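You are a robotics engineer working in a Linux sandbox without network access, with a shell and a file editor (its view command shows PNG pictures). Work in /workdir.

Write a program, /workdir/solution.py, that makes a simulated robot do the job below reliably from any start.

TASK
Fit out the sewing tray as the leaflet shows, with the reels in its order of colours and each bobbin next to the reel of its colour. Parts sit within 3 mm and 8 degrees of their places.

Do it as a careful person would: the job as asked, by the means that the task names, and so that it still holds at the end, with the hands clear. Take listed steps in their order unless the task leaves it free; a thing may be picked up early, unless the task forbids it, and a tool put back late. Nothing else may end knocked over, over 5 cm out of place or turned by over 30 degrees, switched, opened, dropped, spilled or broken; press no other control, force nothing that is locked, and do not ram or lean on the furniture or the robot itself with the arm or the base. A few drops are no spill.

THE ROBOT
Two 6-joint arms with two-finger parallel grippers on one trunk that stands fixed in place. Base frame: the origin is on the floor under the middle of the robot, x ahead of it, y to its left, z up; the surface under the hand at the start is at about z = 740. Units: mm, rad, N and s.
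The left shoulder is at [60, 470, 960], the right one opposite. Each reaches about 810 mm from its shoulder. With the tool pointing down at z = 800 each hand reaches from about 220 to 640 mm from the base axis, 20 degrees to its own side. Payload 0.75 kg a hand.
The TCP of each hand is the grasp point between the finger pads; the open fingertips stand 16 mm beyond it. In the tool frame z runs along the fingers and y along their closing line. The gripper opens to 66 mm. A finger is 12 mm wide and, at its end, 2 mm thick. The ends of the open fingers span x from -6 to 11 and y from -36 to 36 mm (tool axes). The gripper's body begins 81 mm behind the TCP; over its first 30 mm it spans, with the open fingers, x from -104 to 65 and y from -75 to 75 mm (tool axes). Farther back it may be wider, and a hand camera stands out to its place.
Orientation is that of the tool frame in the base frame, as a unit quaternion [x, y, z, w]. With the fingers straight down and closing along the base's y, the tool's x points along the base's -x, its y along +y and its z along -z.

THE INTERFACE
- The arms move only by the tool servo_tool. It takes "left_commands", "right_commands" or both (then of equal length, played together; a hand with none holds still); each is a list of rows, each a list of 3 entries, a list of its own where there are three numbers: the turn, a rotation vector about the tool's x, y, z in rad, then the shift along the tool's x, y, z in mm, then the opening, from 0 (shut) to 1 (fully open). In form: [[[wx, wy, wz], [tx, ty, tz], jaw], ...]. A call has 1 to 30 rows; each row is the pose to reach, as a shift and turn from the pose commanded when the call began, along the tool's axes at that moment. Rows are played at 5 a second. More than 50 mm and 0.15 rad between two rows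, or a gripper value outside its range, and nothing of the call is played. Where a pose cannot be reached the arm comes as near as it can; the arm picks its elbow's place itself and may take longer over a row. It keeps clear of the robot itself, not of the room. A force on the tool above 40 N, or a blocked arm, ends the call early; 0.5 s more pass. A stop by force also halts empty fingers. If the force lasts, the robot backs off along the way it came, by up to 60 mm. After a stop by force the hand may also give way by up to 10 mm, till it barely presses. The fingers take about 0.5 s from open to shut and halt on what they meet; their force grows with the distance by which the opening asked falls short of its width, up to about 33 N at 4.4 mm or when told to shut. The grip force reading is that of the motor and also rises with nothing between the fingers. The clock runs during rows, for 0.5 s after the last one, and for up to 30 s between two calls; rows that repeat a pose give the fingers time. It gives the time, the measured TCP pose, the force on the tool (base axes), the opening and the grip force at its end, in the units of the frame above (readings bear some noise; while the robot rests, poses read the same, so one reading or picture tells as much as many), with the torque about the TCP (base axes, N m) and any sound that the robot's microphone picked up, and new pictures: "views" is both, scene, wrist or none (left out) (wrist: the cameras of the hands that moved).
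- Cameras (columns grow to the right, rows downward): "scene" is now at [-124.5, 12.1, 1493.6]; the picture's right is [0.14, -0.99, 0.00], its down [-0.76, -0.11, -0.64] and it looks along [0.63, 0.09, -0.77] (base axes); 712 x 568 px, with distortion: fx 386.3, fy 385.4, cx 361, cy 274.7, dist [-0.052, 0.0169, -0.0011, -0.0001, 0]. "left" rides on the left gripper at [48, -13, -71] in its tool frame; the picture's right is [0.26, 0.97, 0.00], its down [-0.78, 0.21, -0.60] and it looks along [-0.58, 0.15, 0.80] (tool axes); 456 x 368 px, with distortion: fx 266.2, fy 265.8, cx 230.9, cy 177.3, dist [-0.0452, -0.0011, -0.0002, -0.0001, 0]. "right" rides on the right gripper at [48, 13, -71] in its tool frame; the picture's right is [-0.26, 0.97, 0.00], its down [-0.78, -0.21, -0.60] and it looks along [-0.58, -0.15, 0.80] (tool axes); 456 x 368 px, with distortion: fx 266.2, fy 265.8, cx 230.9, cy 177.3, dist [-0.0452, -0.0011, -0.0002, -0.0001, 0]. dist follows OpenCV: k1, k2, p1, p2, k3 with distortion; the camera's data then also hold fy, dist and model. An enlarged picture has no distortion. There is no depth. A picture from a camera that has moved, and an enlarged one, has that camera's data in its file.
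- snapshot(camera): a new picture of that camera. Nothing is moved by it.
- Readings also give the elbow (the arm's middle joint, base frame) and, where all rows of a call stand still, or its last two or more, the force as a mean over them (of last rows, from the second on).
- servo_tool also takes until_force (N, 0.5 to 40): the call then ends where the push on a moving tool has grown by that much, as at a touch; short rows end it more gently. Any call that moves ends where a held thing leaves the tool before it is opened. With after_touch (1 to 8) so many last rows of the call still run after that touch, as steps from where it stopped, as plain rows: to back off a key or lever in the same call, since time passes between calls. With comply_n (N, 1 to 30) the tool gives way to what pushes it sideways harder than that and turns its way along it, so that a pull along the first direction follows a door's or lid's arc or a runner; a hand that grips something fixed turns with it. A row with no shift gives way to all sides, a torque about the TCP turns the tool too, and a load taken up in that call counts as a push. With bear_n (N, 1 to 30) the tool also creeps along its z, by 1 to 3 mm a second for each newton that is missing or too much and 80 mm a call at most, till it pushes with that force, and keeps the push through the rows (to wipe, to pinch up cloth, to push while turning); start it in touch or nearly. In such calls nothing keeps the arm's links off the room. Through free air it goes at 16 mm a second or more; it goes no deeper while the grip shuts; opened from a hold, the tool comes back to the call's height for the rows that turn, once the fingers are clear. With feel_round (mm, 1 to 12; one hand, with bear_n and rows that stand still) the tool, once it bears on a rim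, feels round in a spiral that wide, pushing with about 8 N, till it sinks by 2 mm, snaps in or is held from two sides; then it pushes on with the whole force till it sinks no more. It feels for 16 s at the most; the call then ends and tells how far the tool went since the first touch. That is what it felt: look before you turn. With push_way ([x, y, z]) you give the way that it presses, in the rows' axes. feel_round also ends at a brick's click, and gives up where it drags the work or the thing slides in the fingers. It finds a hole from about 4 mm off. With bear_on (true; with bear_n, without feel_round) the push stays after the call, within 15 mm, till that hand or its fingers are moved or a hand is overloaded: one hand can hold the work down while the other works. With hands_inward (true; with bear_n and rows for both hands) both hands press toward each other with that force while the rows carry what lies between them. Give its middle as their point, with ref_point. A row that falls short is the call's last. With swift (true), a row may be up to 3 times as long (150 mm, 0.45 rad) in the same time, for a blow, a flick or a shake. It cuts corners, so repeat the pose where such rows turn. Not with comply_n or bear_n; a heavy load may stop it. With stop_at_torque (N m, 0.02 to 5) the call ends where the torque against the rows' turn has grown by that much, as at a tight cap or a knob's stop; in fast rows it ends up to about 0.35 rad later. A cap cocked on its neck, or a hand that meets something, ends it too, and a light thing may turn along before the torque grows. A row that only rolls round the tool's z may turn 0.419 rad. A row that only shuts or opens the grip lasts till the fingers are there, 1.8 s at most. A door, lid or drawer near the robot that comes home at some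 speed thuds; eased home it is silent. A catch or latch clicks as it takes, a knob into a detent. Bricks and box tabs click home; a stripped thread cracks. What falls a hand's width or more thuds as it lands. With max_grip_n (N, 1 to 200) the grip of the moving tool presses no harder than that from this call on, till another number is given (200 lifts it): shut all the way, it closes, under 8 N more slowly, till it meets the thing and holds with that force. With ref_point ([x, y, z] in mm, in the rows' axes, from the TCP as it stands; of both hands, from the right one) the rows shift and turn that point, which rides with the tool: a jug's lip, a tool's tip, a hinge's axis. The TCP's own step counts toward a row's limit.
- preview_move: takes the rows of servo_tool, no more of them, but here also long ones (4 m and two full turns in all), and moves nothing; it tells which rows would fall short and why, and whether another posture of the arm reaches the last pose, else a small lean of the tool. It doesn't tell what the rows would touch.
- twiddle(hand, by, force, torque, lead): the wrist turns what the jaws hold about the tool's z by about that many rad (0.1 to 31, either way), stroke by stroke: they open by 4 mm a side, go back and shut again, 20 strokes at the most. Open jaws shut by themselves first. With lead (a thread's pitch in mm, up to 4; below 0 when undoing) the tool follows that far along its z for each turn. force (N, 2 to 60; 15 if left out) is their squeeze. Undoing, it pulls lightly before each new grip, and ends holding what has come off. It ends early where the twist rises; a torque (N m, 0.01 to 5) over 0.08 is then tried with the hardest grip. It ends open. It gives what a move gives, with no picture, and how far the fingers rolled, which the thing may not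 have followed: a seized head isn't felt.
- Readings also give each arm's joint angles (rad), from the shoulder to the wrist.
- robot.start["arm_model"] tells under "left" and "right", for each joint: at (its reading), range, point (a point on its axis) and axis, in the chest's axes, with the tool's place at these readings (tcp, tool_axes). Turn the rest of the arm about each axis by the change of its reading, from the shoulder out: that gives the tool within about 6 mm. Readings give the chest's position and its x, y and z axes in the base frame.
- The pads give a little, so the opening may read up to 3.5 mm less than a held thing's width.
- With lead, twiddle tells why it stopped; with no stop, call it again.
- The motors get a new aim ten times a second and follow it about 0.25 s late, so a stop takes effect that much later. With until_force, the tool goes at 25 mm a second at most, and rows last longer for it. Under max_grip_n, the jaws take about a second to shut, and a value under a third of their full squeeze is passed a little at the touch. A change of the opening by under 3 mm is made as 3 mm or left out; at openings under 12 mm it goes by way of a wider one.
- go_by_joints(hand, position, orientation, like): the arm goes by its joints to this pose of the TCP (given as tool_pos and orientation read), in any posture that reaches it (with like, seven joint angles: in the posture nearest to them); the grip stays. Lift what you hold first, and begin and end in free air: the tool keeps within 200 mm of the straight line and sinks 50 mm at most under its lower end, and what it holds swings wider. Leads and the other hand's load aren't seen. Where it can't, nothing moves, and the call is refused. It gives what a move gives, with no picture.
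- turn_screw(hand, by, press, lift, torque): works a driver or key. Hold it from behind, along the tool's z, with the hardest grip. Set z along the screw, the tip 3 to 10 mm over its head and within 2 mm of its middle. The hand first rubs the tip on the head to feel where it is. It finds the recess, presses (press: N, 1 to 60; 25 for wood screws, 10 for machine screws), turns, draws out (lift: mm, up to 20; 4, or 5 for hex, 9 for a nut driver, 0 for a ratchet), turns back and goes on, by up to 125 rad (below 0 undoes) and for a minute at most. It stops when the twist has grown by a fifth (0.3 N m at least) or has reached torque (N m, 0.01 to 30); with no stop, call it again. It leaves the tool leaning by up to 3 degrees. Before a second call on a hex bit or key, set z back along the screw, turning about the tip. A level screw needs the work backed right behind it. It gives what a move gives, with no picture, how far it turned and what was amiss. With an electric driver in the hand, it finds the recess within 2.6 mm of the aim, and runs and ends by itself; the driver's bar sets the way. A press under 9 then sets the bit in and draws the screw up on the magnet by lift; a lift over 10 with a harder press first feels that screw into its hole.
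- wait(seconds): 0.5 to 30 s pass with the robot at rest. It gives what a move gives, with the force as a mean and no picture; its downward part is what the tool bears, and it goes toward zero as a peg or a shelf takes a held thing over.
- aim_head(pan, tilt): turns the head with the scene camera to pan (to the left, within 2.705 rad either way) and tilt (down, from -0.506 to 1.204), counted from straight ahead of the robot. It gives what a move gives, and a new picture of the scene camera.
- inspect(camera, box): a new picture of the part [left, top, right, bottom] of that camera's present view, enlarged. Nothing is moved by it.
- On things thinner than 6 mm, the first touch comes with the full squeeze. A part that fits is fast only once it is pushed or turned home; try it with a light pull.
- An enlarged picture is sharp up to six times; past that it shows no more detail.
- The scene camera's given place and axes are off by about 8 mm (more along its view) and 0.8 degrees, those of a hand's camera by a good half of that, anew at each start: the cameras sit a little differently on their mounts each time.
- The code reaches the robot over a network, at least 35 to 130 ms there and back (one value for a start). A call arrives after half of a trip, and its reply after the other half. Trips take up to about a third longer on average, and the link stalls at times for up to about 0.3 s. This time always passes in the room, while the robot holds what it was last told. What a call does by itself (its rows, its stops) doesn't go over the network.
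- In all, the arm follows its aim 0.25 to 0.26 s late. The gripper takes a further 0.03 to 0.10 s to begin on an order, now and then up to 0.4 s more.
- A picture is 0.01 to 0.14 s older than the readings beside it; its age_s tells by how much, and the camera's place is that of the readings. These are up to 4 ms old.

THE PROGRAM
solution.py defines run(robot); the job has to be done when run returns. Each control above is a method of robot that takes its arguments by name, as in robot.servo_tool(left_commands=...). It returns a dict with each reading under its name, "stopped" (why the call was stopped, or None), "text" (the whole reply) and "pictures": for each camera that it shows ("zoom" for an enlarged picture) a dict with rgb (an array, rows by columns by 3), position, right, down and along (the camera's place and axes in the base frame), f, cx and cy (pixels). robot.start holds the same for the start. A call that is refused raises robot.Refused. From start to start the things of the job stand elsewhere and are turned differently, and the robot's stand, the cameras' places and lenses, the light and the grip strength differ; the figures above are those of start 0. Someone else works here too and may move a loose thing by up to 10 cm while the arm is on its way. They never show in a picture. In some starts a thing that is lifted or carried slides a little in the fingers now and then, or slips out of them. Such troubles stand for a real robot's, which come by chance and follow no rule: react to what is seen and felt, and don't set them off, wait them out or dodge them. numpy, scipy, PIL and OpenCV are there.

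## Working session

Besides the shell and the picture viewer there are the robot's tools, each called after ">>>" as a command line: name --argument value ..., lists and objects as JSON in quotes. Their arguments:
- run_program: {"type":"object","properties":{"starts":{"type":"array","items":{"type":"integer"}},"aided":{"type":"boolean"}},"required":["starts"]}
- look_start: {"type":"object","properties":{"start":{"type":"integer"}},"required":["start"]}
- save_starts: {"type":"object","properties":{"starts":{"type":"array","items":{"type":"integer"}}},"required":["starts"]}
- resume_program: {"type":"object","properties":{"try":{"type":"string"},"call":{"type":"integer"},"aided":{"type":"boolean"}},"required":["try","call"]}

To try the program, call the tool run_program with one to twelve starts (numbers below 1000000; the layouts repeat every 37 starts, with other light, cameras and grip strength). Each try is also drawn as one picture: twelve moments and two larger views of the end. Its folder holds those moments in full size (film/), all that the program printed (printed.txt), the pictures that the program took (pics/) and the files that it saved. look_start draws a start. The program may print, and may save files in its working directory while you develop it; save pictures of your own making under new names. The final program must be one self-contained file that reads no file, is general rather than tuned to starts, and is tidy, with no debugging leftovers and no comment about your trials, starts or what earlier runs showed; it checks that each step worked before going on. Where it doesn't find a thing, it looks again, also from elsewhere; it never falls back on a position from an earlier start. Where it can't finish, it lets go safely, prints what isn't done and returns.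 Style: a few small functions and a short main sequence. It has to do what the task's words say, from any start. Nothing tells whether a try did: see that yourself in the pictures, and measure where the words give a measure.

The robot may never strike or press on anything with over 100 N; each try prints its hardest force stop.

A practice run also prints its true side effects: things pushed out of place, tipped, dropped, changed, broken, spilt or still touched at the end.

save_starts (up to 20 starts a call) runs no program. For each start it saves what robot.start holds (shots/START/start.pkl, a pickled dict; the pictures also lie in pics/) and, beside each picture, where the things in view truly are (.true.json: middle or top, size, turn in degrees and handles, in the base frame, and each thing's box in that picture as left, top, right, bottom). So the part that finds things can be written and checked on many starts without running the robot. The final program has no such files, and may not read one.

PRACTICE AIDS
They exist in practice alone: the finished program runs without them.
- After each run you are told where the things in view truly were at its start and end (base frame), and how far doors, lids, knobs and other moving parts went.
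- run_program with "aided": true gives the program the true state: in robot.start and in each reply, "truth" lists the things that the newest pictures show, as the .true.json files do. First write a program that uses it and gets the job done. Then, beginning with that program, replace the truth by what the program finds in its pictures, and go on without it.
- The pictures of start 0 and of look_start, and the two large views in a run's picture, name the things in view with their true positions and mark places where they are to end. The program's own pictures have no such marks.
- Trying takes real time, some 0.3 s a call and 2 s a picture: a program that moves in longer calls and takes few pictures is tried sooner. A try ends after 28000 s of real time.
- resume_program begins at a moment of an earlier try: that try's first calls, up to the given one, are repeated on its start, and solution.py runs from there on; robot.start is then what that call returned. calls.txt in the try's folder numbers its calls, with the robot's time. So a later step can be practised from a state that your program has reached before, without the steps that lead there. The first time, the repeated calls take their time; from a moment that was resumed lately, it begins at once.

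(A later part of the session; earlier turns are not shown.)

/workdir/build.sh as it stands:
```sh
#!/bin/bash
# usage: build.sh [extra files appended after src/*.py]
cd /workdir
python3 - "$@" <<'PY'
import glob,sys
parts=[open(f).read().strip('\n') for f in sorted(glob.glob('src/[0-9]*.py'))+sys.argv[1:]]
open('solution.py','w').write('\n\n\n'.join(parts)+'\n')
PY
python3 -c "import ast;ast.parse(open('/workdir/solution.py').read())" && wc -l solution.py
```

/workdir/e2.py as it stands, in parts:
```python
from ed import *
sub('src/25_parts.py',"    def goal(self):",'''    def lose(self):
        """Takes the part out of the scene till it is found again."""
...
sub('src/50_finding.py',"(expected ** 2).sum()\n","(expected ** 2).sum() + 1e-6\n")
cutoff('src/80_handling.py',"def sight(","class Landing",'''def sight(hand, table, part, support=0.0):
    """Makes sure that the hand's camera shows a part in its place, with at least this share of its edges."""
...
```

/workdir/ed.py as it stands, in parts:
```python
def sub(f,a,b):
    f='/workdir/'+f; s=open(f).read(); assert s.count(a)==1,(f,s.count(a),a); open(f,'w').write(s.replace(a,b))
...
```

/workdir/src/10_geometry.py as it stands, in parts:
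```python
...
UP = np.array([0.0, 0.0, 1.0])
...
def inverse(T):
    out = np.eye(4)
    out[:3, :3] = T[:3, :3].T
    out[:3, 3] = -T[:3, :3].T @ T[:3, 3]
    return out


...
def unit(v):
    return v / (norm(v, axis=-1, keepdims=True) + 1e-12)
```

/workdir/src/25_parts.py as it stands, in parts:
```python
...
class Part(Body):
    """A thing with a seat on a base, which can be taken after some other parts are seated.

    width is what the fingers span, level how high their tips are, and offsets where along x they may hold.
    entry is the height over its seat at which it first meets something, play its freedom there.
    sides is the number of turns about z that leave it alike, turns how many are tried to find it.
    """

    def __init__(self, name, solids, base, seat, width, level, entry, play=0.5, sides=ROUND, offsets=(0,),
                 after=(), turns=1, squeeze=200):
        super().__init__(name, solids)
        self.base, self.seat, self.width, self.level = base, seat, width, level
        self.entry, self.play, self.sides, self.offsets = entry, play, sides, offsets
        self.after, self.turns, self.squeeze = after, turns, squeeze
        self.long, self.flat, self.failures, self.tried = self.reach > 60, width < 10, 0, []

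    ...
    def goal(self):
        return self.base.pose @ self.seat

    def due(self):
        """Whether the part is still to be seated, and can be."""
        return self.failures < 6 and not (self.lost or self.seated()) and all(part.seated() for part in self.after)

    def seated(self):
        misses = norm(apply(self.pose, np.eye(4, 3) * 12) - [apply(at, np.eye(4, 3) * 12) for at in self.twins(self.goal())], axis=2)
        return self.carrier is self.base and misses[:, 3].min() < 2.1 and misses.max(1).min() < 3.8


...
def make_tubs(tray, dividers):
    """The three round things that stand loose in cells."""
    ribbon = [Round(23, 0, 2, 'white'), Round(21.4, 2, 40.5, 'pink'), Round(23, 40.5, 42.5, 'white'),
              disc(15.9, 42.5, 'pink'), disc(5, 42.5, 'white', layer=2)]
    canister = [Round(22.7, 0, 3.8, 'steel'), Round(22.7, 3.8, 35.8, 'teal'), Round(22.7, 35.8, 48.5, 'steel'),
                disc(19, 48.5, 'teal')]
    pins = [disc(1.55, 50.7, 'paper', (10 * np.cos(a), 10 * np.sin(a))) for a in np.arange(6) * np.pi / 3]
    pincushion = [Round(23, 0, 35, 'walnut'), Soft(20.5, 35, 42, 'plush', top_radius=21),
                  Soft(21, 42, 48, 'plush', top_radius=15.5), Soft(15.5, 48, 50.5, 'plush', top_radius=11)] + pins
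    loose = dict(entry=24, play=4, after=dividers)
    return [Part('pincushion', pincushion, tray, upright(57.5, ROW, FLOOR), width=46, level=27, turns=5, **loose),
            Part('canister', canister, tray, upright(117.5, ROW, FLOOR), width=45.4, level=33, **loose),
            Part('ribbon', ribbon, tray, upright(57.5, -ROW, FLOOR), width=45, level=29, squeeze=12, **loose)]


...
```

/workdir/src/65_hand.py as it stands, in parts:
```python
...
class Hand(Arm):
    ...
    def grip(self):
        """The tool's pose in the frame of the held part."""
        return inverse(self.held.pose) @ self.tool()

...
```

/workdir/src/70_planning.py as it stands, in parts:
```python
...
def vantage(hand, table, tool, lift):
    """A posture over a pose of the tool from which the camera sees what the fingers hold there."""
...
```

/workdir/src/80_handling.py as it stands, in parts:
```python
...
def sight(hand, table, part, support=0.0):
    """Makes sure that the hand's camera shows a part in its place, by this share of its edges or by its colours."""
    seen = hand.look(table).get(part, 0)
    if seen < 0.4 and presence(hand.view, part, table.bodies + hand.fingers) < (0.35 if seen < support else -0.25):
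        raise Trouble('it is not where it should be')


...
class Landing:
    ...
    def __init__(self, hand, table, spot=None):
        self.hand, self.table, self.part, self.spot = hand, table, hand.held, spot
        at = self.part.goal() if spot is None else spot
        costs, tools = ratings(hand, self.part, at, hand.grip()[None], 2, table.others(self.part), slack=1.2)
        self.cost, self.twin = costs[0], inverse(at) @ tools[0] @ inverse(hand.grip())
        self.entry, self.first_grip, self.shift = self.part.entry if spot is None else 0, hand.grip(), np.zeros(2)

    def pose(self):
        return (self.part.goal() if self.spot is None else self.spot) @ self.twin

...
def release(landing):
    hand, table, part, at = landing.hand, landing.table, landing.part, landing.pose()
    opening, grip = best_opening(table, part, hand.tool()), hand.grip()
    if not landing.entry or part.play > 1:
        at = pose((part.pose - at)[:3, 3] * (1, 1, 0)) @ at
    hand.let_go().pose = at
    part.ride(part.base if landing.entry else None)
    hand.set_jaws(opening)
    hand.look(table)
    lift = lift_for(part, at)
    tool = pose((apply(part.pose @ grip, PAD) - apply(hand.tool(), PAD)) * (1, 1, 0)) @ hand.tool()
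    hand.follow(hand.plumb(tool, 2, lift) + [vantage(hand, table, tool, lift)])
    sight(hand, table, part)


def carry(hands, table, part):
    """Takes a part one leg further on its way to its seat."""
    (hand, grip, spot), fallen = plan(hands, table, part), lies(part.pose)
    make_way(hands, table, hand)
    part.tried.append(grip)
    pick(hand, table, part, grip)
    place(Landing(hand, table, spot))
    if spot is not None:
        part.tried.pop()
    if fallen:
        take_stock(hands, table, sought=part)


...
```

```bash
cd /workdir && cat src/30_vision.py; cat ed.py
```

```text
# ---------------------------------------------------------------- fitting models to pictures

class View:
    """A picture without distortion, and the pose of the camera that took it."""

    def __init__(self, picture, at=None):
        self.pose = camera_pose(picture) if at is None else at
        self.show(picture)

    def show(self, picture):
        self.f, self.middle = float(picture['f']), np.array([picture['cx'], picture['cy']]) - 0.5
        self.rgb = np.asarray(picture['rgb'], np.float32)
        self.size = np.array(self.rgb.shape[1::-1])
        if picture.get('dist') is not None:
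            self.rgb = self.undistorted(picture)
        self.gain, self.glare, self.kept = np.ones(3), {}, {}

    def undistorted(self, picture):
        (cx, cy), f = self.middle, self.f
        lens = np.array([[f, 0, cx], [0, picture.get('fy', f), cy], [0, 0, 1]])
        ideal = np.array([[f, 0, cx], [0, f, cy], [0, 0, 1]])
        maps = cv2.initUndistortRectifyMap(lens, np.array(picture['dist'], float), None, ideal,
                                           tuple(map(int, self.size)), cv2.CV_32FC1)
        return cv2.remap(self.rgb, *maps, cv2.INTER_CUBIC, borderMode=cv2.BORDER_REPLICATE)

    def project(self, points):
        p = apply(inverse(self.pose), points)
        return self.middle + self.f * p[..., :2] / np.maximum(p[..., 2:], 1)

    def rays(self, pixels):
        flat = (np.asarray(pixels, float) - self.middle) / self.f
        return unit(np.concatenate([flat, np.ones_like(flat[..., :1])], -1)) @ self.pose[:3, :3].T

    def on_level(self, pixels, z):
        rays = self.rays(pixels)
        return self.pose[:3, 3] + rays * (z - self.pose[2, 3]) / rays[..., 2:]

    def shows(self, pixels, margin=3):
        return np.all((pixels > margin) & (pixels < self.size - 1 - margin), axis=-1)

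    def softened(self, blur):
        """The blurred picture and its tones."""
        key = blur, *self.gain
        if key not in self.kept:
            soft = cv2.GaussianBlur(self.rgb, (0, 0), blur)
            self.kept[key] = soft, tones(soft / self.gain.astype(np.float32))

    def expects(self, colours):
        """The tones that these colours have in the picture."""
        return tones(np.minimum(colours, 255 / self.gain))


def tones(rgb):
    """Colour relative to the table's, with little weight on brightness."""
    level = np.log((np.maximum(rgb, 0) + 14) / (COLOURS['table'] + 14).astype(np.float32))
    return (level - 0.2 * (level[..., :1] + level[..., 1:2] + level[..., 2:])).astype(np.float32)


def camera_pose(picture):
    axes = np.array([picture['right'], picture['down'], picture['along']], float).T
    return pose(picture['position'], Rotation.from_matrix(axes).as_rotvec())


def sample(image, pixels):
    """The image's values at an n x m array of pixels."""
    return cv2.remap(image, pixels.astype(np.float32), None, cv2.INTER_LINEAR, borderMode=cv2.BORDER_CONSTANT)


def cast(view, pixels, bodies):
    """What the model shows at these pixels: depth, colour, and which body (-1 for the table)."""
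    eye, rays = view.pose[:3, 3], view.rays(pixels)
    depth = np.where(rays[:, 2] < -0.01, (TABLE - 0.3 - eye[2]) / np.minimum(rays[:, 2], -0.01), 1e5)
    colour, rise = np.tile(COLOURS['table'], (len(rays), 1)), np.ones(len(rays))
    which = np.full(len(rays), -1)
    for i, body in enumerate(bodies):
        local_eye, local = apply(inverse(body.pose), eye), rays @ body.pose[:3, :3]
        near = rays_near(body.low, body.high, local_eye, local)
        for solid in body.solids if len(near) else ():
            some = near[rays_near(solid.low, solid.high, local_eye, local[near])]
            if len(some):
                t, normals, _ = solid.hit(local_eye, local[some])
                first = t < depth[some]
                some = some[first]
                depth[some], which[some], colour[some] = t[first], i, COLOURS[solid.colour]
                rise[some] = normals[first] @ body.pose[2, :3]
    glare = np.array([view.glare.get(body, 0) for body in bodies] + [0])[which] * rise.clip(0)
    return depth, colour * (0.6 + 0.4 * rise.clip(-0.3, 1))[:, None] + glare[:, None], which


@dataclass
class Edges:
    """Points on the visible edges of some bodies, each in the frame of its body."""
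    owner: np.ndarray
    points: np.ndarray
    tangents: np.ndarray
    change: np.ndarray = None
    tone: np.ndarray = None
    weight: np.ndarray = None

    def only(self, keep):
        return Edges(*(None if a is None else a[keep] for a in vars(self).values()))

    def placed(self, view, bodies):
        """The points in the base frame, their pixels, and the edges' normals in the picture."""
        poses = np.array([body.pose for body in bodies])[self.owner]
        world = np.einsum('nij,nj->ni', poses[:, :3, :3], self.points) + poses[:, :3, 3]
        pixels = view.project(world)
        along = unit(view.project(world + 0.1 * np.einsum('nij,nj->ni', poses[:, :3, :3], self.tangents)) - pixels)
        return world, pixels, along[:, ::-1] * (1, -1)


def visible_edges(view, bodies, scene, spacing=7.0):
    """The edges of the bodies that the scene leaves in sight, with the change of colour across them."""
    eye, parts = view.pose[:3, 3], []
    for i, body in enumerate(bodies):
        step = spacing * max(norm(body.centre() - eye), 60) / view.f
        local_eye = apply(inverse(body.pose), eye)
        parts += [(np.full(len(p), i), p, t) for s in body.solids for p, t in s.edges(local_eye, step)]
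    edges = Edges(*map(np.concatenate, zip(*parts)))
    world, pixels, _ = edges.placed(view, bodies)
    edges = edges.only(view.shows(pixels) & ((world - eye) @ view.pose[:3, 2] > 20))
    world, pixels, _ = edges.placed(view, bodies)
    edges = edges.only(cast(view, pixels, scene)[0] > norm(world - eye, axis=1) - 0.8)
    world, pixels, normals = edges.placed(view, bodies)
    sides = pixels + np.array([-2.4, -0.4, 0.4, 2.4])[:, None, None] * normals
    depth, colour, which = cast(view, sides.reshape(-1, 2), scene)
    depth, tone, which = depth.reshape(4, -1), view.expects(colour).reshape(4, -1, 3), which.reshape(4, -1)
    edges.change, edges.tone = tone[2] - tone[1], (tone[2] + tone[1]) / 2
    strength = norm(edges.change, axis=1)
    clutter = norm(tone[0] - tone[1], axis=1) + norm(tone[3] - tone[2], axis=1)
    edges.weight = (strength / (0.12 + strength + 2 * clutter)) ** 2
    own = np.array([scene.index(body) for body in bodies])[edges.owner]
    foreign = ((which != own) & (depth < norm(world - eye, axis=1) - 6)).any(0)
    return edges.only((strength > 0.1) & ~foreign & (which[1:3] == own).any(0))


def dot(a, b):
    return np.einsum('...i,...i->...', a, b)


def likeness(view, edges, pixels, normals, blur):
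    """How well the colours on both sides of n x m pixels agree with those of each edge, from 0 to 1."""
    before, after = (sample(view.softened(blur)[1], pixels + k * (0.8 + blur) * normals[:, None]) for k in (-1, 1))
    change, expected, tone = after - before, edges.change[:, None], edges.tone[:, None]
    along, off = np.maximum(dot(change, expected), 0), (before + after) / 2 - tone
    size, slack = dot(expected, expected), 0.15 + 0.3 * dot(tone, tone)
    return along ** 2 / (size * dot(change, change) + 1e-9) * np.tanh(4 * along / size) / (1 + (dot(off, off) / slack) ** 2)


def best_shift(view, edges, bodies, radius):
    """The shift of the whole model in the picture that fits best, and its score."""
    step = max(1.0, radius / 14)
    line = np.arange(-radius, radius + 0.1, step)
    shifts = np.stack(np.meshgrid(line, line), -1).reshape(-1, 2)
    edges = edges.only(slice(None, None, max(1, len(edges.owner) // 200)))
    _, pixels, normals = edges.placed(view, bodies)
    found = likeness(view, edges, pixels[:, None] + shifts, normals, round(0.8 * step))
    scores = edges.weight @ found / edges.weight.sum()
    scores *= 1 - 0.1 * (norm(shifts, axis=1) / radius) ** 2
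    return shifts[scores.argmax()], scores.max()


def search(view, bodies, scene, radius, nudges=(np.zeros(6),), mover=None, slide=False):
    """Tries nudges of the camera (or of a mover) with every shift in the picture, and takes the best."""
    edges, mover = visible_edges(view, bodies, scene), mover or view
    if len(edges.owner) < 8:
        return 0.0
    first, found = mover.pose, []
    for nudge in nudges:
        mover.pose = stepped(first, nudge)
        found.append((*best_shift(view, edges, bodies, radius), mover.pose))
    shift, score, mover.pose = max(found, key=lambda f: f[1])
    depth = np.median((edges.placed(view, bodies)[0] - view.pose[:3, 3]) @ view.pose[:3, 2])
    if mover is not view:
        mover.pose = pose(view.pose[:3, :2] @ shift * depth / view.f) @ mover.pose
    elif slide:
        view.pose = view.pose @ pose(np.r_[-shift * depth / view.f, 0])
    else:
        view.pose = view.pose @ pose(turn=np.r_[shift[1], -shift[0], 0] / view.f)
    return score


def best_pose(view, body, scene, poses, blur=1.5):
    """The one of many nearby poses at which the body's edges fit the picture best."""
    edges = visible_edges(view, [body], scene)
    if len(edges.owner) < 8:
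        return body.pose
    edges = edges.only(slice(None, None, max(1, len(edges.owner) // 80)))
    pixels = view.project(np.einsum('kij,nj->nki', poses[:, :3, :3], edges.points) + poses[:, :3, 3])
    return poses[(edges.weight @ likeness(view, edges, pixels, edges.placed(view, [body])[2], blur)).argmax()]


def edge_offsets(view, edges, pixels, normals, radius):
    """How far along its normal each edge lies in the picture, and how clearly."""
    line = np.arange(-np.ceil(radius) - 1.5, np.ceil(radius) + 2)
    across = pixels[:, None] + line[:, None] * normals[:, None]
    slope = norm(np.diff(sample(view.softened(0.7)[0], across), axis=1), axis=2)
    before, here, after = slope[:, :-2], slope[:, 1:-1], slope[:, 2:]
    places = line[1:-2] + 0.5
    clear = likeness(view, edges, pixels[:, None] + places[:, None] * normals[:, None], normals, 0.7)
    clear *= (here >= before) & (here > after)
    at = np.arange(len(slope)), (clear * here ** 0.3 * np.exp(-0.6 * (places / radius) ** 2)).argmax(1)
    between = 0.5 * (before[at] - after[at]) / np.minimum(before[at] - 2 * here[at] + after[at], -1e-9)
    return places[at[1]] + between.clip(-1, 1), (3 * clear[at] - 0.3).clip(0, 1)


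def edge_jacobian(view, edges, bodies, world, normals):
    """How each edge moves along its normal with the twists of the camera and of the bodies."""
    p = apply(inverse(view.pose), world)
    slope = np.c_[normals, -(normals * p[:, :2]).sum(1) / p[:, 2]] * (view.f / p[:, 2:])
    rows = np.zeros((len(p), len(bodies) + 1, 6))
    rows[:, 0] = -np.c_[slope, np.cross(p, slope)]
    axes = np.array([body.pose[:3, :3] for body in bodies])[edges.owner]
    local = np.einsum('ni,nij->nj', slope @ view.pose[:3, :3].T, axes)
    rows[np.arange(len(p)), edges.owner + 1] = np.c_[local, np.cross(edges.points, local)]
    return rows.reshape(len(p), -1)


def stiffness(shift, turn):
    """The inverse covariance of a twist from its spreads; a spread of 0 holds it fast."""
    spreads = np.r_[np.broadcast_to(shift, 3), np.broadcast_to(turn, 3)]
    return np.diag(1 / np.maximum(spreads, [1e-3] * 3 + [1e-5] * 3) ** 2)


FAST = stiffness(0, 0)


@dataclass
class Fit:
    """For each body the share of its edges that were found and their number; what is known of the camera."""
    support: np.ndarray
    count: np.ndarray
    camera: np.ndarray
    knowledge: list


def fit(view, bodies, scene, priors, radii=(8, 4, 2.5), means=None, spacing=7.0):
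    """Moves the camera and the bodies till their edges lie on the picture's; priors lists the camera first."""
    movers = [view] + bodies
    means = means or [mover.pose.copy() for mover in movers]
    prior = np.zeros((6 * len(movers),) * 2)
    for i, block in enumerate(priors):
        prior[6 * i:6 * i + 6, 6 * i:6 * i + 6] = block
    for radius in radii:
        edges = visible_edges(view, bodies, scene, spacing)
        if len(edges.owner) < 4:
            return Fit(np.zeros(len(bodies)), np.zeros(len(bodies)), priors[0], priors[1:])
        for scale in (0.5 * radius, 0.3 * radius, 0.22 * radius):
            world, pixels, normals = edges.placed(view, bodies)
            offsets, clear = edge_offsets(view, edges, pixels, normals, radius)
            rows = edge_jacobian(view, edges, bodies, world, normals)
            drift = np.concatenate([twist(inverse(m) @ mover.pose) for m, mover in zip(means, movers)])
            step = np.zeros(len(drift))
            for widening in (2, 1.4, 1, 1):
                weights = edges.weight * clear / (1 + ((offsets - rows @ step) / (scale * widening)) ** 2) ** 2
                weighted = rows.T * weights / (0.5 + scale) ** 2
                knowledge = weighted @ rows + prior
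                step = np.linalg.solve(knowledge, weighted @ offsets - prior @ drift)
            for mover, at in zip(movers, [stepped(m.pose, s) for m, s in zip(movers, step.reshape(-1, 6))]):
                mover.pose = at
    agree = edges.weight * clear * (np.abs(offsets - rows @ step) < 1.2)
    count = np.bincount(edges.owner, edges.weight, len(bodies))
    spread = np.linalg.inv(knowledge)
    blocks = [np.linalg.inv(spread[i:i + 6, i:i + 6]) for i in range(0, len(spread), 6)]
    return Fit(np.bincount(edges.owner, agree, len(bodies)) / (count + 1e-9), count, blocks[0], blocks[1:])


def presence(view, body, scene):
    """From -1 to 1, how much better the picture's colours fit the scene with this body than without it."""
    pixels = view.project(body.corners())
    pixels = np.stack(np.meshgrid(*np.linspace(pixels.min(0), pixels.max(0), 60).T), -1).reshape(-1, 2)
    _, there, which = cast(view, pixels, scene)
    own = (which == scene.index(body)) & view.shows(pixels)
    if own.sum() < 12:
        return 0.0
    seen = sample(view.softened(0.7)[1], pixels[None, own])[0]
    there, gone = view.expects(there[own]), view.expects(cast(view, pixels[own], [b for b in scene if b is not body])[1])
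    return (norm(seen - gone, axis=1) - norm(seen - there, axis=1)).sum() / (norm(there - gone, axis=1).sum() + 10)


def match_light(view, scene):
    """Takes the picture's brightness and colour cast from the model's surfaces, and how much glare pales each body."""
    grid = np.stack(np.meshgrid(*(np.linspace(0.05, 0.95, n // 8) * n for n in view.size)), -1)
    depth, colour, which = cast(view, grid.reshape(-1, 2), scene)
    seen, lit = sample(view.rgb, grid).reshape(-1, 3), (colour.max(1) > 60) & (depth < np.percentile(depth, 75))
    view.gain = np.median(seen[lit] / colour[lit], axis=0).clip(0.2, 3)
    excess = np.median(seen / view.gain - colour, axis=1)
    view.glare = {scene[i]: np.clip(np.median(excess[which == i]) - 8, 0, 70) for i in np.unique(which[which >= 0])}
def sub(f,a,b):
    f='/workdir/'+f; s=open(f).read(); assert s.count(a)==1,(f,s.count(a),a); open(f,'w').write(s.replace(a,b))
def cutoff(f,a,b=None,new=''):
    f='/workdir/'+f; s=open(f).read(); i=s.index(a); j=s.index(b,i) if b else len(s); open(f,'w').write(s[:i]+new+s[j:])
```

```bash
cd /workdir && python3 - <<'EOF'
from ed import *
sub('src/25_parts.py', """    sides is the number of turns about z that leave it alike, turns how many are tried to find it.
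""", """    sides is the number of turns about z that leave it alike, turns how many are tried to find it.
    spring is how far it settles toward the hand's camera when it is let go, as a squeezed soft part does.
""")
sub('src/25_parts.py', "after=(), turns=1, squeeze=200):", "after=(), turns=1, squeeze=200, spring=0.0):")
sub('src/25_parts.py', "self.after, self.turns, self.squeeze = after, turns, squeeze", "self.after, self.turns, self.squeeze, self.spring = after, turns, squeeze, spring")
sub('src/25_parts.py', "self.long, self.flat, self.failures, self.tried = self.reach > 60, width < 10, 0, []", "self.long, self.flat = self.reach > 60, width < 10\n        self.failures, self.legs, self.tried = 0, 0, []")
sub('src/25_parts.py', """        return self.failures < 6 and not (self.lost or self.seated()) and all(part.seated() for part in self.after)""",
"""        hopeful = self.failures < 6 and self.legs < 16 and not self.lost
        return hopeful and not self.seated() and all(part.seated() for part in self.after)""")
sub('src/25_parts.py', "level=29, squeeze=12, **loose)", "level=29, squeeze=12, spring=1.5, **loose)")
sub('src/80_handling.py', """        self.cost, self.twin = costs[0], inverse(at) @ tools[0] @ inverse(hand.grip())
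""", """        self.cost, self.aside = costs[0], unit(np.cross(UP, tools[0][:3, 1]))
        self.twin = inverse(at) @ pose(-self.part.spring * self.aside) @ tools[0] @ inverse(hand.grip())
""")
sub('src/80_handling.py', """[vantage(hand, table, tool, lift)])
    sight(hand, table, part)
""", """[vantage(hand, table, tool, lift)])
    sight(hand, table, part)
    if landing.entry and part.play > 2:
        part.spring += 0.6 * (part.pose - part.goal())[:3, 3] @ landing.aside
""")
sub('src/80_handling.py', """    part.tried.append(grip)
""", """    part.tried.append(grip)
    part.legs += 1
""")
EOF
./build.sh exp/trace.py; cat src/10_geometry.py | sed -n 1,80p
```

```text
2067 solution.py
"""Fits out the sewing tray as its leaflet shows.

The head camera finds the parts, a planner chooses hand and grip for each, and the hand's camera
guides every grip and every insertion by fitting solid models to the edges in its pictures.
Units: mm, rad, N. A pose is a 4 x 4 matrix; a twist is a shift followed by a rotation vector.
"""
import copy
import itertools
from dataclasses import dataclass

import cv2
import numpy as np
from scipy.spatial import ConvexHull
from scipy.spatial.transform import Rotation

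TABLE = 740.0
UP = np.array([0.0, 0.0, 1.0])
norm = np.linalg.norm


class Trouble(Exception):
    """A step did not work out."""


MISHAPS = Trouble, ValueError, cv2.error


# ---------------------------------------------------------------- poses

def pose(shift=(0, 0, 0), turn=(0, 0, 0)):
    T = np.eye(4)
    T[:3, :3] = cv2.Rodrigues(np.array(turn, float))[0]
    T[:3, 3] = shift
    return T


def upright(x, y, z=TABLE, yaw=0.0):
    return pose((x, y, z), (0, 0, yaw))


def inverse(T):
    out = np.eye(4)
    out[:3, :3] = T[:3, :3].T
    out[:3, 3] = -T[:3, :3].T @ T[:3, 3]
    return out


def apply(T, points):
    return np.asarray(points, float) @ T[:3, :3].T + T[:3, 3]


def twist(T):
    return np.concatenate([T[:3, 3], Rotation.from_matrix(T[:3, :3]).as_rotvec()])


def stepped(T, step):
    return T @ pose(step[:3], step[3:])


def raised(T, height):
    return pose((0, 0, height)) @ T


def yaw_of(T):
    return np.arctan2(T[1, 0], T[0, 0])


def lies(T):
    """Whether a thing at this pose is not upright."""
    return T[2, 2] < 0.9


def yaws(count, span=np.pi):
    return [upright(0, 0, 0, span * i / count) for i in range(count)]


def unit(v):
    return v / (norm(v, axis=-1, keepdims=True) + 1e-12)
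```

>>> run_program --starts '[64,74,77,85,88,92,101,110]' --aided true

```text
start 64: the program ran to its end; ended at 1572 s after 826 calls; force stops 0; side effects: none; picture: runs/025_start64/film.png
truly, at the start (base frame, mm): sewing tray middle [509.0, -22.0, 761.0], turned 103.0 degrees; long divider middle [376.0, -13.0, 757.0], turned -92.0 degrees; short divider middle [296.0, -11.0, 757.0], turned -92.0 degrees; short divider middle [336.0, -12.0, 757.0], turned -92.0 degrees; bobbin rail middle [372.0, 330.0, 761.0], turned 166.0 degrees; cotton reel middle [501.0, 368.0, 761.0], turned -81.0 degrees; wound bobbin middle [304.0, 94.0, 746.0], turned 119.0 degrees; cotton reel middle [623.0, 184.0, 761.0], turned -160.0 degrees; wound bobbin middle [435.0, 428.0, 746.0], turned 57.0 degrees; cotton reel middle [682.0, 319.0, 761.0], turned -13.0 degrees; wound bobbin middle [371.0, 204.0, 746.0], turned -152.0 degrees; cotton reel middle [533.0, 188.0, 761.0], turned 61.0 degrees; wound bobbin middle [318.0, 151.0, 746.0], turned 73.0 degrees; cotton reel middle [568.0, 251.0, 761.0], turned 162.0 degrees; wound bobbin middle [281.0, 195.0, 746.0], turned 17.0 degrees; pincushion middle [496.0, -540.0, 765.0], turned 142.0 degrees
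truly, at the end (base frame, mm): sewing tray middle [510.0, -23.0, 761.0], turned 104.0 degrees; long divider middle [510.0, -23.0, 760.0], turned 104.0 degrees; short divider middle [490.0, 62.0, 760.0], turned 14.0 degrees; short divider middle [504.0, 4.0, 760.0], turned -166.0 degrees; bobbin rail middle [553.0, -74.0, 769.0], turned -76.0 degrees; cotton reel middle [503.0, -121.0, 769.0], turned 123.0 degrees; cotton reel middle [496.0, -89.0, 769.0], turned -29.0 degrees; wound bobbin middle [552.0, -74.0, 786.0], turned -94.0 degrees; cotton reel middle [488.0, -55.0, 769.0], turned 89.0 degrees; wound bobbin middle [545.0, -41.0, 786.0], turned 57.0 degrees; cotton reel middle [479.0, -22.0, 769.0], turned 145.0 degrees; pincushion middle [467.0, 26.0, 773.0], turned 134.0 degrees; button canister middle [453.0, 84.0, 772.0], turned 11.0 degrees; ribbon roll middle [528.0, 40.0, 769.0], turned -5.0 degrees; tool block middle [511.0, 97.0, 773.0], turned 103.0 degrees
purple bobbin: it is not where it should be
needle case: a pose is out of reach
Not done: nothing

start 74: the program ran to its end; ended at 872 s after 480 calls; force stops 0; side effects: none; picture: runs/025_start74/film.png
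truly, at the start (base frame, mm): sewing tray middle [480.0, 100.0, 761.0], turned -91.0 degrees; long divider middle [364.0, 67.0, 757.0], turned -84.0 degrees; short divider middle [284.0, 59.0, 757.0], turned -84.0 degrees; short divider middle [324.0, 63.0, 757.0], turned -84.0 degrees; bobbin rail middle [345.0, 525.0, 761.0], turned -167.0 degrees; cotton reel middle [410.0, 390.0, 761.0], turned 17.0 degrees; wound bobbin middle [307.0, 262.0, 746.0], turned 93.0 degrees; cotton reel middle [620.0, 275.0, 761.0], turned -129.0 degrees; wound bobbin middle [586.0, 490.0, 746.0], turned -151.0 degrees; cotton reel middle [538.0, 440.0, 761.0], turned 149.0 degrees; wound bobbin middle [555.0, 307.0, 746.0], turned -76.0 degrees; cotton reel middle [616.0, 223.0, 761.0], turned -99.0 degrees; wound bobbin middle [376.0, 294.0, 746.0], turned 25.0 degrees; cotton reel middle [520.0, 359.0, 761.0], turned 148.0 degrees; wound bobbin middle [269.0, 333.0, 746.0], turned 115.0 degrees; pincushion middle [300.0, -249.0, 765.0], turned 45.0 degrees
truly, at the end (base frame, mm): sewing tray middle [481.0, 100.0, 761.0], turned -92.0 degrees; long divider middle [481.0, 100.0, 760.0], turned -92.0 degrees; short divider middle [285.0, 59.0, 757.0], turned -84.0 degrees; short divider middle [480.0, 73.0, 760.0], turned -1.0 degrees; bobbin rail middle [453.0, 162.0, 769.0], turned -92.0 degrees; cotton reel middle [515.0, 228.0, 769.0], turned 122.0 degrees; wound bobbin middle [456.0, 230.0, 786.0], turned 3.0 degrees; wound bobbin middle [455.0, 196.0, 786.0], turned -92.0 degrees; wound bobbin middle [454.0, 162.0, 786.0], turned 178.0 degrees; cotton reel middle [512.0, 126.0, 769.0], turned 170.0 degrees; wound bobbin middle [453.0, 128.0, 786.0], turned 161.0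 degrees; cotton reel middle [511.0, 92.0, 769.0], turned -2.0 degrees; wound bobbin middle [451.0, 94.0, 786.0], turned -111.0 degrees; pincushion middle [300.0, -249.0, 765.0], turned 45.0 degrees; tool block middle [421.0, -201.0, 765.0], turned 25.0 degrees
short divider: it is not where it should be
Not done: short divider, pincushion, canister, ribbon, block, thimble, needle case

start 77: the program ran to its end; ended at 1905 s after 994 calls; force stops 0; side effects: none; picture: runs/025_start77/film.png
truly, at the start (base frame, mm): sewing tray middle [600.0, -62.0, 761.0], turned -86.0 degrees; long divider middle [444.0, 15.0, 757.0], turned -80.0 degrees; short divider middle [365.0, 1.0, 757.0], turned -80.0 degrees; short divider middle [405.0, 8.0, 757.0], turned -80.0 degrees; bobbin rail middle [347.0, 175.0, 761.0], turned -115.0 degrees; cotton reel middle [554.0, 294.0, 761.0], turned 84.0 degrees; wound bobbin middle [446.0, 214.0, 746.0], turned 39.0 degrees; cotton reel middle [622.0, 146.0, 761.0], turned -146.0 degrees; wound bobbin middle [436.0, 384.0, 746.0], turned -153.0 degrees; cotton reel middle [730.0, 255.0, 761.0], turned -151.0 degrees; wound bobbin middle [579.0, 203.0, 746.0], turned -75.0 degrees; cotton reel middle [657.0, 215.0, 761.0], turned 77.0 degrees; wound bobbin middle [551.0, 140.0, 746.0], turned 112.0 degrees; cotton reel middle [601.0, 284.0, 761.0], turned -93.0 degrees; wound bobbin middle [349.0, 297.0, 746.0], turned 136.0 degrees; pincushion middle [500.0, -303.0, 765.0], turned -56.0 degrees
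truly, at the end (base frame, mm): sewing tray middle [578.0, -70.0, 761.0], turned -87.0 degrees; long divider middle [578.0, -70.0, 760.0], turned -87.0 degrees; short divider middle [583.0, -157.0, 760.0], turned -177.0 degrees; short divider middle [580.0, -97.0, 760.0], turned -177.0 degrees; bobbin rail middle [545.0, -11.0, 769.0], turned -87.0 degrees; wound bobbin middle [543.0, 22.0, 786.0], turned -62.0 degrees; cotton reel middle [604.0, -9.0, 769.0], turned -175.0 degrees; wound bobbin middle [545.0, -12.0, 786.0], turned -86.0 degrees; cotton reel middle [607.0, -42.0, 769.0], turned 169.0 degrees; wound bobbin middle [548.0, -45.0, 786.0], turned 90.0 degrees; cotton reel middle [609.0, -76.0, 769.0], turned -122.0 degrees; wound bobbin middle [549.0, -79.0, 786.0], turned -116.0 degrees; pincushion middle [611.0, -125.0, 773.0], turned -87.0 degrees; ribbon roll middle [552.0, -127.0, 769.0], turned -19.0 degrees
long divider: it does not go in
green bobbin: the fingers did not close on it
green bobbin: the fingers did not close on it
purple bobbin: the fingers did not close on it
green bobbin: the fingers did not close on it
pincushion: it is not where it should be
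Not done: nothing

start 85: the program ran to its end; ended at 1491 s after 960 calls; force stops 5, the hardest at 48 N; side effects: st cross1 is still touched; picture: runs/025_start85/film.png
truly, at the start (base frame, mm): sewing tray middle [530.0, -68.0, 761.0], turned 108.0 degrees; long divider middle [384.0, 30.0, 757.0], turned -85.0 degrees; short divider middle [304.0, 22.0, 757.0], turned -85.0 degrees; short divider middle [344.0, 26.0, 757.0], turned -85.0 degrees; bobbin rail middle [482.0, 387.0, 761.0], turned 177.0 degrees; cotton reel middle [553.0, 312.0, 761.0], turned 45.0 degrees; wound bobbin middle [302.0, 155.0, 746.0], turned -109.0 degrees; cotton reel middle [591.0, 161.0, 761.0], turned 42.0 degrees; wound bobbin middle [540.0, 257.0, 746.0], turned 113.0 degrees; cotton reel middle [680.0, 357.0, 761.0], turned 159.0 degrees; wound bobbin middle [459.0, 277.0, 746.0], turned 81.0 degrees; cotton reel middle [520.0, 203.0, 761.0], turned 106.0 degrees; wound bobbin middle [446.0, 166.0, 746.0], turned 114.0 degrees; cotton reel middle [633.0, 224.0, 761.0], turned 58.0 degrees; wound bobbin middle [488.0, 157.0, 746.0], turned 109.0 degrees; pincushion middle [359.0, -451.0, 765.0], turned -155.0 degrees
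truly, at the end (base frame, mm): sewing tray middle [494.0, -577.0, 761.0], turned 74.0 degrees; long divider middle [491.0, -545.0, 764.0], turned -102.0 degrees; short divider middle [359.0, -55.0, 752.0], turned 180.0 degrees; short divider middle [372.0, -560.0, 1073.0], turned 176.0 degrees; bobbin rail middle [482.0, 387.0, 761.0], turned 177.0 degrees; wound bobbin middle [302.0, 155.0, 746.0], turned -109.0 degrees; wound bobbin middle [459.0, 277.0, 746.0], turned 81.0 degrees; wound bobbin middle [446.0, 166.0, 746.0], turned 114.0 degrees; wound bobbin middle [488.0, 157.0, 746.0], turned 109.0 degrees; pincushion middle [359.0, -451.0, 765.0], turned -155.0 degrees; button canister middle [445.0, -305.0, 764.0], turned 108.0 degrees; ribbon roll middle [376.0, -373.0, 761.0], turned -94.0 degrees; tool block middle [301.0, -312.0, 765.0], turned 112.0 degrees; brass thimble middle [589.0, -323.0, 751.0], turned 81.0 degrees
long divider: it slipped out of the fingers
short divider: the arm stopped: row 3 (row 3: joint 2 at its end (1 is at the shoulder); short by 7.0 mm and 0.0 rad)
right hand: the arm stopped: stopped in row 7 (right hand): the arm was blocked; the commanded pose is now the measured one
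short divider: it does not go in
short divider: it does not go in
short divider: it does not go in
short divider: it does not go in
short divider: the tray is not where it should be
short divider: the arm stopped: stopped in row 9 (right hand): the force on the tool passed its limit at 46 N (the readings are from after the stop); the commanded pose is now the measured one
short divider: the arm stopped: stopped in row 10 (right hand): the force on the tool passed its limit at 43 N (the readings are from after the stop); the commanded pose is now the measured one
short divider: the arm stopped: stopped in row 10 (right hand): the force on the tool passed its limit at 42 N (the readings are from after the stop); the commanded pose is now the measured one
short divider: the arm stopped: stopped in row 8 (right hand): the force on the tool passed its limit at 47 N (the readings are from after the stop); the commanded pose is now the measured one
short divider: the arm stopped: stopped in row 9 (right hand): the force on the tool passed its limit at 48 N (the readings are from after the stop); the commanded pose is now the measured one
Not done: short divider, short divider, red reel, blue reel, yellow reel, green reel, purple reel, rail, red bobbin, blue bobbin, yellow bobbin, green bobbin, purple bobbin, pincushion, canister, ribbon, block, thimble, needle case

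start 88: the program ran to its end; ended at 1695 s after 870 calls; force stops 0; side effects: none; picture: runs/025_start88/film.png
truly, at the start (base frame, mm): sewing tray middle [517.0, -110.0, 761.0], turned 107.0 degrees; long divider middle [376.0, -132.0, 757.0], turned -90.0 degrees; short divider middle [296.0, -132.0, 757.0], turned -90.0 degrees; short divider middle [336.0, -132.0, 757.0], turned -90.0 degrees; bobbin rail middle [342.0, 110.0, 761.0], turned -10.0 degrees; cotton reel middle [533.0, 256.0, 761.0], turned 157.0 degrees; wound bobbin middle [326.0, 169.0, 746.0], turned 24.0 degrees; cotton reel middle [615.0, 149.0, 761.0], turned 149.0 degrees; wound bobbin middle [384.0, 279.0, 746.0], turned 114.0 degrees; cotton reel middle [540.0, 355.0, 761.0], turned 42.0 degrees; wound bobbin middle [564.0, 306.0, 746.0], turned -29.0 degrees; cotton reel middle [522.0, 153.0, 761.0], turned -116.0 degrees; wound bobbin middle [484.0, 89.0, 746.0], turned 166.0 degrees; cotton reel middle [603.0, 246.0, 761.0], turned -108.0 degrees; wound bobbin middle [341.0, 310.0, 746.0], turned 54.0 degrees; pincushion middle [363.0, -332.0, 765.0], turned -164.0 degrees
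truly, at the end (base frame, mm): sewing tray middle [513.0, -107.0, 761.0], turned 107.0 degrees; long divider middle [513.0, -107.0, 760.0], turned 107.0 degrees; short divider middle [487.0, -23.0, 760.0], turned 17.0 degrees; short divider middle [505.0, -80.0, 760.0], turned -163.0 degrees; bobbin rail middle [559.0, -155.0, 769.0], turned 107.0 degrees; cotton reel middle [522.0, -237.0, 769.0], turned -153.0 degrees; wound bobbin middle [578.0, -219.0, 786.0], turned -48.0 degrees; cotton reel middle [512.0, -205.0, 769.0], turned -164.0 degrees; wound bobbin middle [568.0, -187.0, 786.0], turned -123.0 degrees; cotton reel middle [502.0, -172.0, 769.0], turned 1.0 degrees; wound bobbin middle [558.0, -155.0, 786.0], turned -101.0 degrees; cotton reel middle [491.0, -140.0, 769.0], turned 165.0 degrees; wound bobbin middle [548.0, -122.0, 786.0], turned 109.0 degrees; cotton reel middle [482.0, -108.0, 769.0], turned -106.0 degrees; wound bobbin middle [538.0, -90.0, 786.0], turned -63.0 degrees; button canister middle [449.0, -3.0, 772.0], turned 85.0 degrees
green reel: it is not where it should be
Not done: nothing

start 92: the program ran to its end; ended at 1352 s after 744 calls; force stops 0; side effects: none; picture: runs/025_start92/film.png
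truly, at the start (base frame, mm): sewing tray middle [526.0, -19.0, 761.0], turned -91.0 degrees; long divider middle [364.0, -66.0, 757.0], turned -84.0 degrees; short divider middle [284.0, -74.0, 757.0], turned -84.0 degrees; short divider middle [324.0, -70.0, 757.0], turned -84.0 degrees; bobbin rail middle [304.0, 191.0, 761.0], turned -95.0 degrees; cotton reel middle [519.0, 368.0, 761.0], turned 77.0 degrees; wound bobbin middle [507.0, 281.0, 746.0], turned 107.0 degrees; cotton reel middle [649.0, 197.0, 761.0], turned 14.0 degrees; wound bobbin middle [374.0, 318.0, 746.0], turned -173.0 degrees; cotton reel middle [647.0, 318.0, 761.0], turned 92.0 degrees; wound bobbin middle [382.0, 225.0, 746.0], turned 27.0 degrees; cotton reel middle [507.0, 222.0, 761.0], turned 152.0 degrees; wound bobbin middle [390.0, 128.0, 746.0], turned -18.0 degrees; cotton reel middle [588.0, 182.0, 761.0], turned -83.0 degrees; wound bobbin middle [313.0, 368.0, 746.0], turned -115.0 degrees; pincushion middle [452.0, -465.0, 765.0], turned 36.0 degrees
truly, at the end (base frame, mm): sewing tray middle [525.0, -18.0, 761.0], turned -91.0 degrees; long divider middle [525.0, -17.0, 760.0], turned -91.0 degrees; short divider middle [524.0, -105.0, 760.0], turned 0.0 degrees; short divider middle [524.0, -45.0, 760.0], turned 179.0 degrees; bobbin rail middle [495.0, 43.0, 769.0], turned 89.0 degrees; wound bobbin middle [496.0, 111.0, 786.0], turned 166.0 degrees; cotton reel middle [556.0, 76.0, 769.0], turned -77.0 degrees; wound bobbin middle [495.0, 78.0, 786.0], turned 20.0 degrees; cotton reel middle [556.0, 42.0, 769.0], turned 47.0 degrees; wound bobbin middle [496.0, 43.0, 786.0], turned -79.0 degrees; cotton reel middle [556.0, 8.0, 769.0], turned 47.0 degrees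; wound bobbin middle [495.0, 9.0, 786.0], turned 26.0 degrees; cotton reel middle [555.0, -26.0, 769.0], turned -84.0 degrees; wound bobbin middle [494.0, -24.0, 786.0], turned 34.0 degrees; ribbon roll middle [493.0, -75.0, 769.0], turned -50.0 degrees
Not done: nothing

start 101: the program ran to its end; ended at 1718 s after 856 calls; force stops 0; side effects: none; picture: runs/025_start101/film.png
truly, at the start (base frame, mm): sewing tray middle [509.0, -22.0, 761.0], turned 103.0 degrees; long divider middle [376.0, -13.0, 757.0], turned -92.0 degrees; short divider middle [296.0, -11.0, 757.0], turned -92.0 degrees; short divider middle [336.0, -12.0, 757.0], turned -92.0 degrees; bobbin rail middle [372.0, 330.0, 761.0], turned 166.0 degrees; cotton reel middle [501.0, 368.0, 761.0], turned -81.0 degrees; wound bobbin middle [304.0, 94.0, 746.0], turned 119.0 degrees; cotton reel middle [623.0, 184.0, 761.0], turned -160.0 degrees; wound bobbin middle [435.0, 428.0, 746.0], turned 57.0 degrees; cotton reel middle [682.0, 319.0, 761.0], turned -13.0 degrees; wound bobbin middle [371.0, 204.0, 746.0], turned -152.0 degrees; cotton reel middle [533.0, 188.0, 761.0], turned 61.0 degrees; wound bobbin middle [318.0, 151.0, 746.0], turned 73.0 degrees; cotton reel middle [568.0, 251.0, 761.0], turned 162.0 degrees; wound bobbin middle [281.0, 195.0, 746.0], turned 17.0 degrees; pincushion middle [496.0, -540.0, 765.0], turned 142.0 degrees
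truly, at the end (base frame, mm): sewing tray middle [509.0, -22.0, 761.0], turned 104.0 degrees; long divider middle [509.0, -23.0, 760.0], turned 104.0 degrees; short divider middle [488.0, 62.0, 760.0], turned 14.0 degrees; short divider middle [503.0, 4.0, 760.0], turned -166.0 degrees; bobbin rail middle [552.0, -73.0, 769.0], turned -76.0 degrees; wound bobbin middle [560.0, -106.0, 786.0], turned 56.0 degrees; cotton reel middle [495.0, -87.0, 769.0], turned -29.0 degrees; wound bobbin middle [552.0, -73.0, 786.0], turned -94.0 degrees; cotton reel middle [487.0, -55.0, 769.0], turned -16.0 degrees; wound bobbin middle [544.0, -41.0, 786.0], turned 11.0 degrees; cotton reel middle [478.0, -21.0, 769.0], turned 146.0 degrees; wound bobbin middle [536.0, -7.0, 786.0], turned 135.0 degrees; pincushion middle [466.0, 26.0, 773.0], turned 134.0 degrees; button canister middle [452.0, 84.0, 772.0], turned 11.0 degrees; ribbon roll middle [524.0, 40.0, 769.0], turned -4.0 degrees; tool block middle [509.0, 98.0, 773.0], turned 104.0 degrees
Not done: nothing

start 110: the program ran to its end; ended at 1847 s after 935 calls; force stops 0; side effects: none; picture: runs/025_start110/film.png
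truly, at the start (base frame, mm): sewing tray middle [539.0, -138.0, 761.0], turned 72.0 degrees; long divider middle [389.0, -67.0, 757.0], turned -87.0 degrees; short divider middle [309.0, -71.0, 757.0], turned -87.0 degrees; short divider middle [349.0, -69.0, 757.0], turned -87.0 degrees; bobbin rail middle [307.0, 94.0, 761.0], turned 92.0 degrees; cotton reel middle [363.0, 266.0, 761.0], turned 8.0 degrees; wound bobbin middle [474.0, 60.0, 746.0], turned 90.0 degrees; cotton reel middle [534.0, 138.0, 761.0], turned 178.0 degrees; wound bobbin middle [331.0, 221.0, 746.0], turned -23.0 degrees; cotton reel middle [515.0, 267.0, 761.0], turned -33.0 degrees; wound bobbin middle [409.0, 135.0, 746.0], turned 36.0 degrees; cotton reel middle [604.0, 155.0, 761.0], turned -35.0 degrees; wound bobbin middle [552.0, 78.0, 746.0], turned -133.0 degrees; cotton reel middle [577.0, 259.0, 761.0], turned -106.0 degrees; wound bobbin middle [420.0, 318.0, 746.0], turned 158.0 degrees; pincushion middle [605.0, -500.0, 765.0], turned -72.0 degrees
truly, at the end (base frame, mm): sewing tray middle [517.0, -139.0, 761.0], turned 72.0 degrees; long divider middle [517.0, -139.0, 760.0], turned 72.0 degrees; short divider middle [544.0, -56.0, 760.0], turned -18.0 degrees; short divider middle [526.0, -113.0, 760.0], turned 162.0 degrees; bobbin rail middle [527.0, -205.0, 769.0], turned 72.0 degrees; cotton reel middle [449.0, -251.0, 769.0], turned -54.0 degrees; wound bobbin middle [506.0, -270.0, 786.0], turned 146.0 degrees; cotton reel middle [459.0, -219.0, 769.0], turned 10.0 degrees; wound bobbin middle [516.0, -237.0, 786.0], turned 94.0 degrees; cotton reel middle [481.0, -154.0, 769.0], turned -69.0 degrees; cotton reel middle [491.0, -123.0, 769.0], turned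 -110.0 degrees; pincushion middle [506.0, -76.0, 773.0], turned -51.0 degrees; button canister middle [525.0, -18.0, 772.0], turned 123.0 degrees; ribbon roll middle [565.0, -94.0, 769.0], turned 26.0 degrees; tool block middle [583.0, -38.0, 773.0], turned 72.0 degrees; brass thimble middle [591.0, -52.0, 795.0], turned 158.0 degrees
block: no grip reaches the tray
block: no grip reaches the tray
block: no grip reaches the tray
Not done: nothing
```

```bash
cd /workdir; grep -h CHECK runs/025_*/trace.txt | cut -c1-330; grep -n "TROUBLE\|UPDATE\|moved\|survey" runs/025_start74/trace.txt | cut -c1-260 | head -30
```

```text
[856 1770s] CHECK worst 1.4 block:-1.1,1.0,1.7 t0 y0; thimble:unseen; needle case:unseen
[935 1872s] CHECK worst 1.9 ribbon:0.1,-1.7,0.3 t0 y0; block:-1.0,-1.6,1.8 t0 y0; thimble:0.1,-1.5,1.5 t0 y0; needle case:-1.2,-0.6,-3.3 t0 y0
[826 1599s] CHECK worst 2.8 red bobbin:1.2,0.8,-0.4 t0 y0; yellow bobbin:0.4,1.6,-0.4 t0 y0; ribbon:-0.7,-2.7,0.3 t0 y0; block:-1.3,-0.0,1.7 t0 y-1; thimble:unseen; needle case:unseen
[480 896s] CHECK worst 357.8 short divider:-60.5,-0.1,0.6 t0 y1; yellow bobbin:-1.0,0.9,-0.4 t0 y0; green bobbin:-1.0,1.0,-0.4 t0 y0; pincushion:297.6,-198.7,-7.8 t0 y0; canister:314.3,98.1,-7.7 t0 y0; ribbon:193.0,276.9,-7.7 t0 y0; block:185.4,-19.5,-6.2 t0 y117; thimble:134.7,-44.7,-42.5 t0 y0; needle case:unseen
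[994 1898s] CHECK worst 2.2 green bobbin:-0.5,1.3,-0.4 t0 y0; ribbon:-1.9,1.1,0.3 t0 y0; block:unseen; thimble:unseen; needle case:unseen
[960 1837s] CHECK worst 1039.4 long divider:51.7,-121.0,4.6 t90 y173; short divider:24.2,-121.0,4.6 t90 y83; short divider:-35.8,-121.0,4.6 t90 y83; red reel:891.8,-189.0,-7.4 t0 y0; blue reel:857.8,-189.0,-7.4 t0 y0; yellow reel:823.8,-189.0,-7.4 t0 y0; green reel:789.8,-189.0,-7.4 t0 y0; purple reel:755.8,-189.0,-7.4 t0 y0; ra
[870 1684s] CHECK worst 2.0 red bobbin:1.9,0.6,-0.4 t0 y0; blue bobbin:1.4,0.8,-0.4 t0 y0; yellow bobbin:0.9,1.0,-0.4 t0 y0; green bobbin:1.4,0.9,-0.4 t0 y0; purple bobbin:0.9,1.1,-0.4 t0 y0; ribbon:unseen; block:unseen; thimble:unseen; needle case:unseen
[744 1453s] CHECK worst 2.2 red bobbin:-0.5,-1.2,-0.4 t0 y0; blue bobbin:-1.5,-1.7,-0.4 t0 y0; purple bobbin:-1.5,-0.9,-0.4 t0 y0; canister:unseen; ribbon:unseen; block:unseen; thimble:unseen; needle case:unseen
1:[9 11s] survey 1
101:[111 228s] TROUBLE it is not where it should be
102:[119 237s] survey 40
103:[119 238s] UPDATE lond:p0.55 rair:0.80 shod:p0.55 shod:0.00 blob:0.97 pinp:0.86 canc:0.86 ribr:0.90 neec:0.91 redr:0.91 blur:0.83 yelr:0.78 grer:0.88 purr:0.87 thit:0.86 redb:0.98 blub:0.96 yelb:0.94 greb:0.96 purb:0.96 shod:p-0.18
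104:[119 238s]    moved short divider 273.2 60.8 745.0 | 0 -0 -1464 -> 0.0 0.0 0.0 | 0 0 0 LOST
105:[126 245s] survey 41
106:[126 246s] UPDATE lond:p0.55 rair:0.84 shod:p0.58 blob:0.97 pinp:0.85 canc:0.85 ribr:0.90 neec:0.93 redr:0.88 blur:0.82 yelr:0.68 grer:0.89 purr:0.87 thit:0.82 redb:0.98 blub:0.96 yelb:0.91 greb:0.97 purb:0.96
107:[126 246s]    moved tray 474.5 104.6 740.0 | 0 -0 -1581 -> 476.4 103.7 740.0 | 0 -0 -1581 
108:[126 246s]    moved rack 319.5 64.9 740.0 | 0 -0 -1457 -> 321.3 64.1 740.0 | 0 -0 -1457 
109:[133 254s] survey 42
110:[133 256s] UPDATE lond:p0.54 shod:p0.54 blob:0.96 pinp:0.87 canc:0.85 ribr:0.89 neec:0.88 redr:0.88 blur:0.83 yelr:0.70 grer:0.88 purr:0.87 thit:0.86 redb:0.97 blub:0.94 yelb:0.97 greb:0.96 purb:0.96
111:[133 256s]    moved tray 476.4 103.7 740.0 | 0 -0 -1581 -> 473.5 106.9 740.0 | 0 -0 -1582 
112:[133 256s]    moved rack 321.3 64.1 740.0 | 0 -0 -1457 -> 318.4 67.3 740.0 | 0 -0 -1458 
449:[447 847s] survey 166
450:[447 849s] UPDATE lond:p0.36 rair:p0.38 shod:p0.32 blob:0.97 pinp:0.85 canc:0.84 ribr:0.90 neec:0.92 redr:p0.48 blur:p0.38 yelr:p0.49 grer:p0.46 purr:p0.46 thit:0.87 redb:p0.74 blub:p0.66 yelb:p0.73 greb:p0.66 purb:p0.65
451:[447 849s]    moved tray 473.5 106.9 740.0 | 0 -0 -1582 -> 475.6 104.2 740.0 | 0 -0 -1585 
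452:[447 849s]    moved rack 317.1 66.7 740.0 | 0 -0 -1455 -> 319.5 64.9 740.0 | 0 -0 -1458 
453:[454 857s] survey 167
454:[454 859s] UPDATE lond:p0.36 rair:p0.38 shod:p0.34 blob:0.97 pinp:0.85 canc:0.85 ribr:0.90 neec:0.93 redr:p0.48 blur:p0.39 yelr:p0.50 grer:p0.46 purr:p0.46 thit:0.84 redb:p0.71 blub:p0.64 yelb:p0.70 greb:p0.65 purb:p0.63
455:[454 859s]    moved tray 475.6 104.2 740.0 | 0 -0 -1585 -> 477.5 103.4 740.0 | 0 -0 -1586 
456:[454 859s]    moved rack 319.5 64.9 740.0 | 0 -0 -1458 -> 321.4 64.1 740.0 | 0 -0 -1457 
457:[461 866s] survey 168
458:[461 869s] UPDATE lond:p0.35 rair:p0.38 shod:p0.34 blob:0.96 pinp:0.86 canc:0.85 ribr:0.89 neec:0.89 redr:p0.49 blur:p0.40 yelr:p0.49 grer:p0.47 purr:p0.47 thit:0.86 redb:p0.74 blub:p0.67 yelb:p0.72 greb:p0.67 purb:p0.65
459:[461 869s]    moved tray 477.5 103.4 740.0 | 0 -0 -1586 -> 474.6 106.6 740.0 | 0 -0 -1586 
460:[461 869s]    moved rack 321.4 64.1 740.0 | 0 -0 -1457 -> 318.5 67.3 740.0 | 0 -0 -1458 
```

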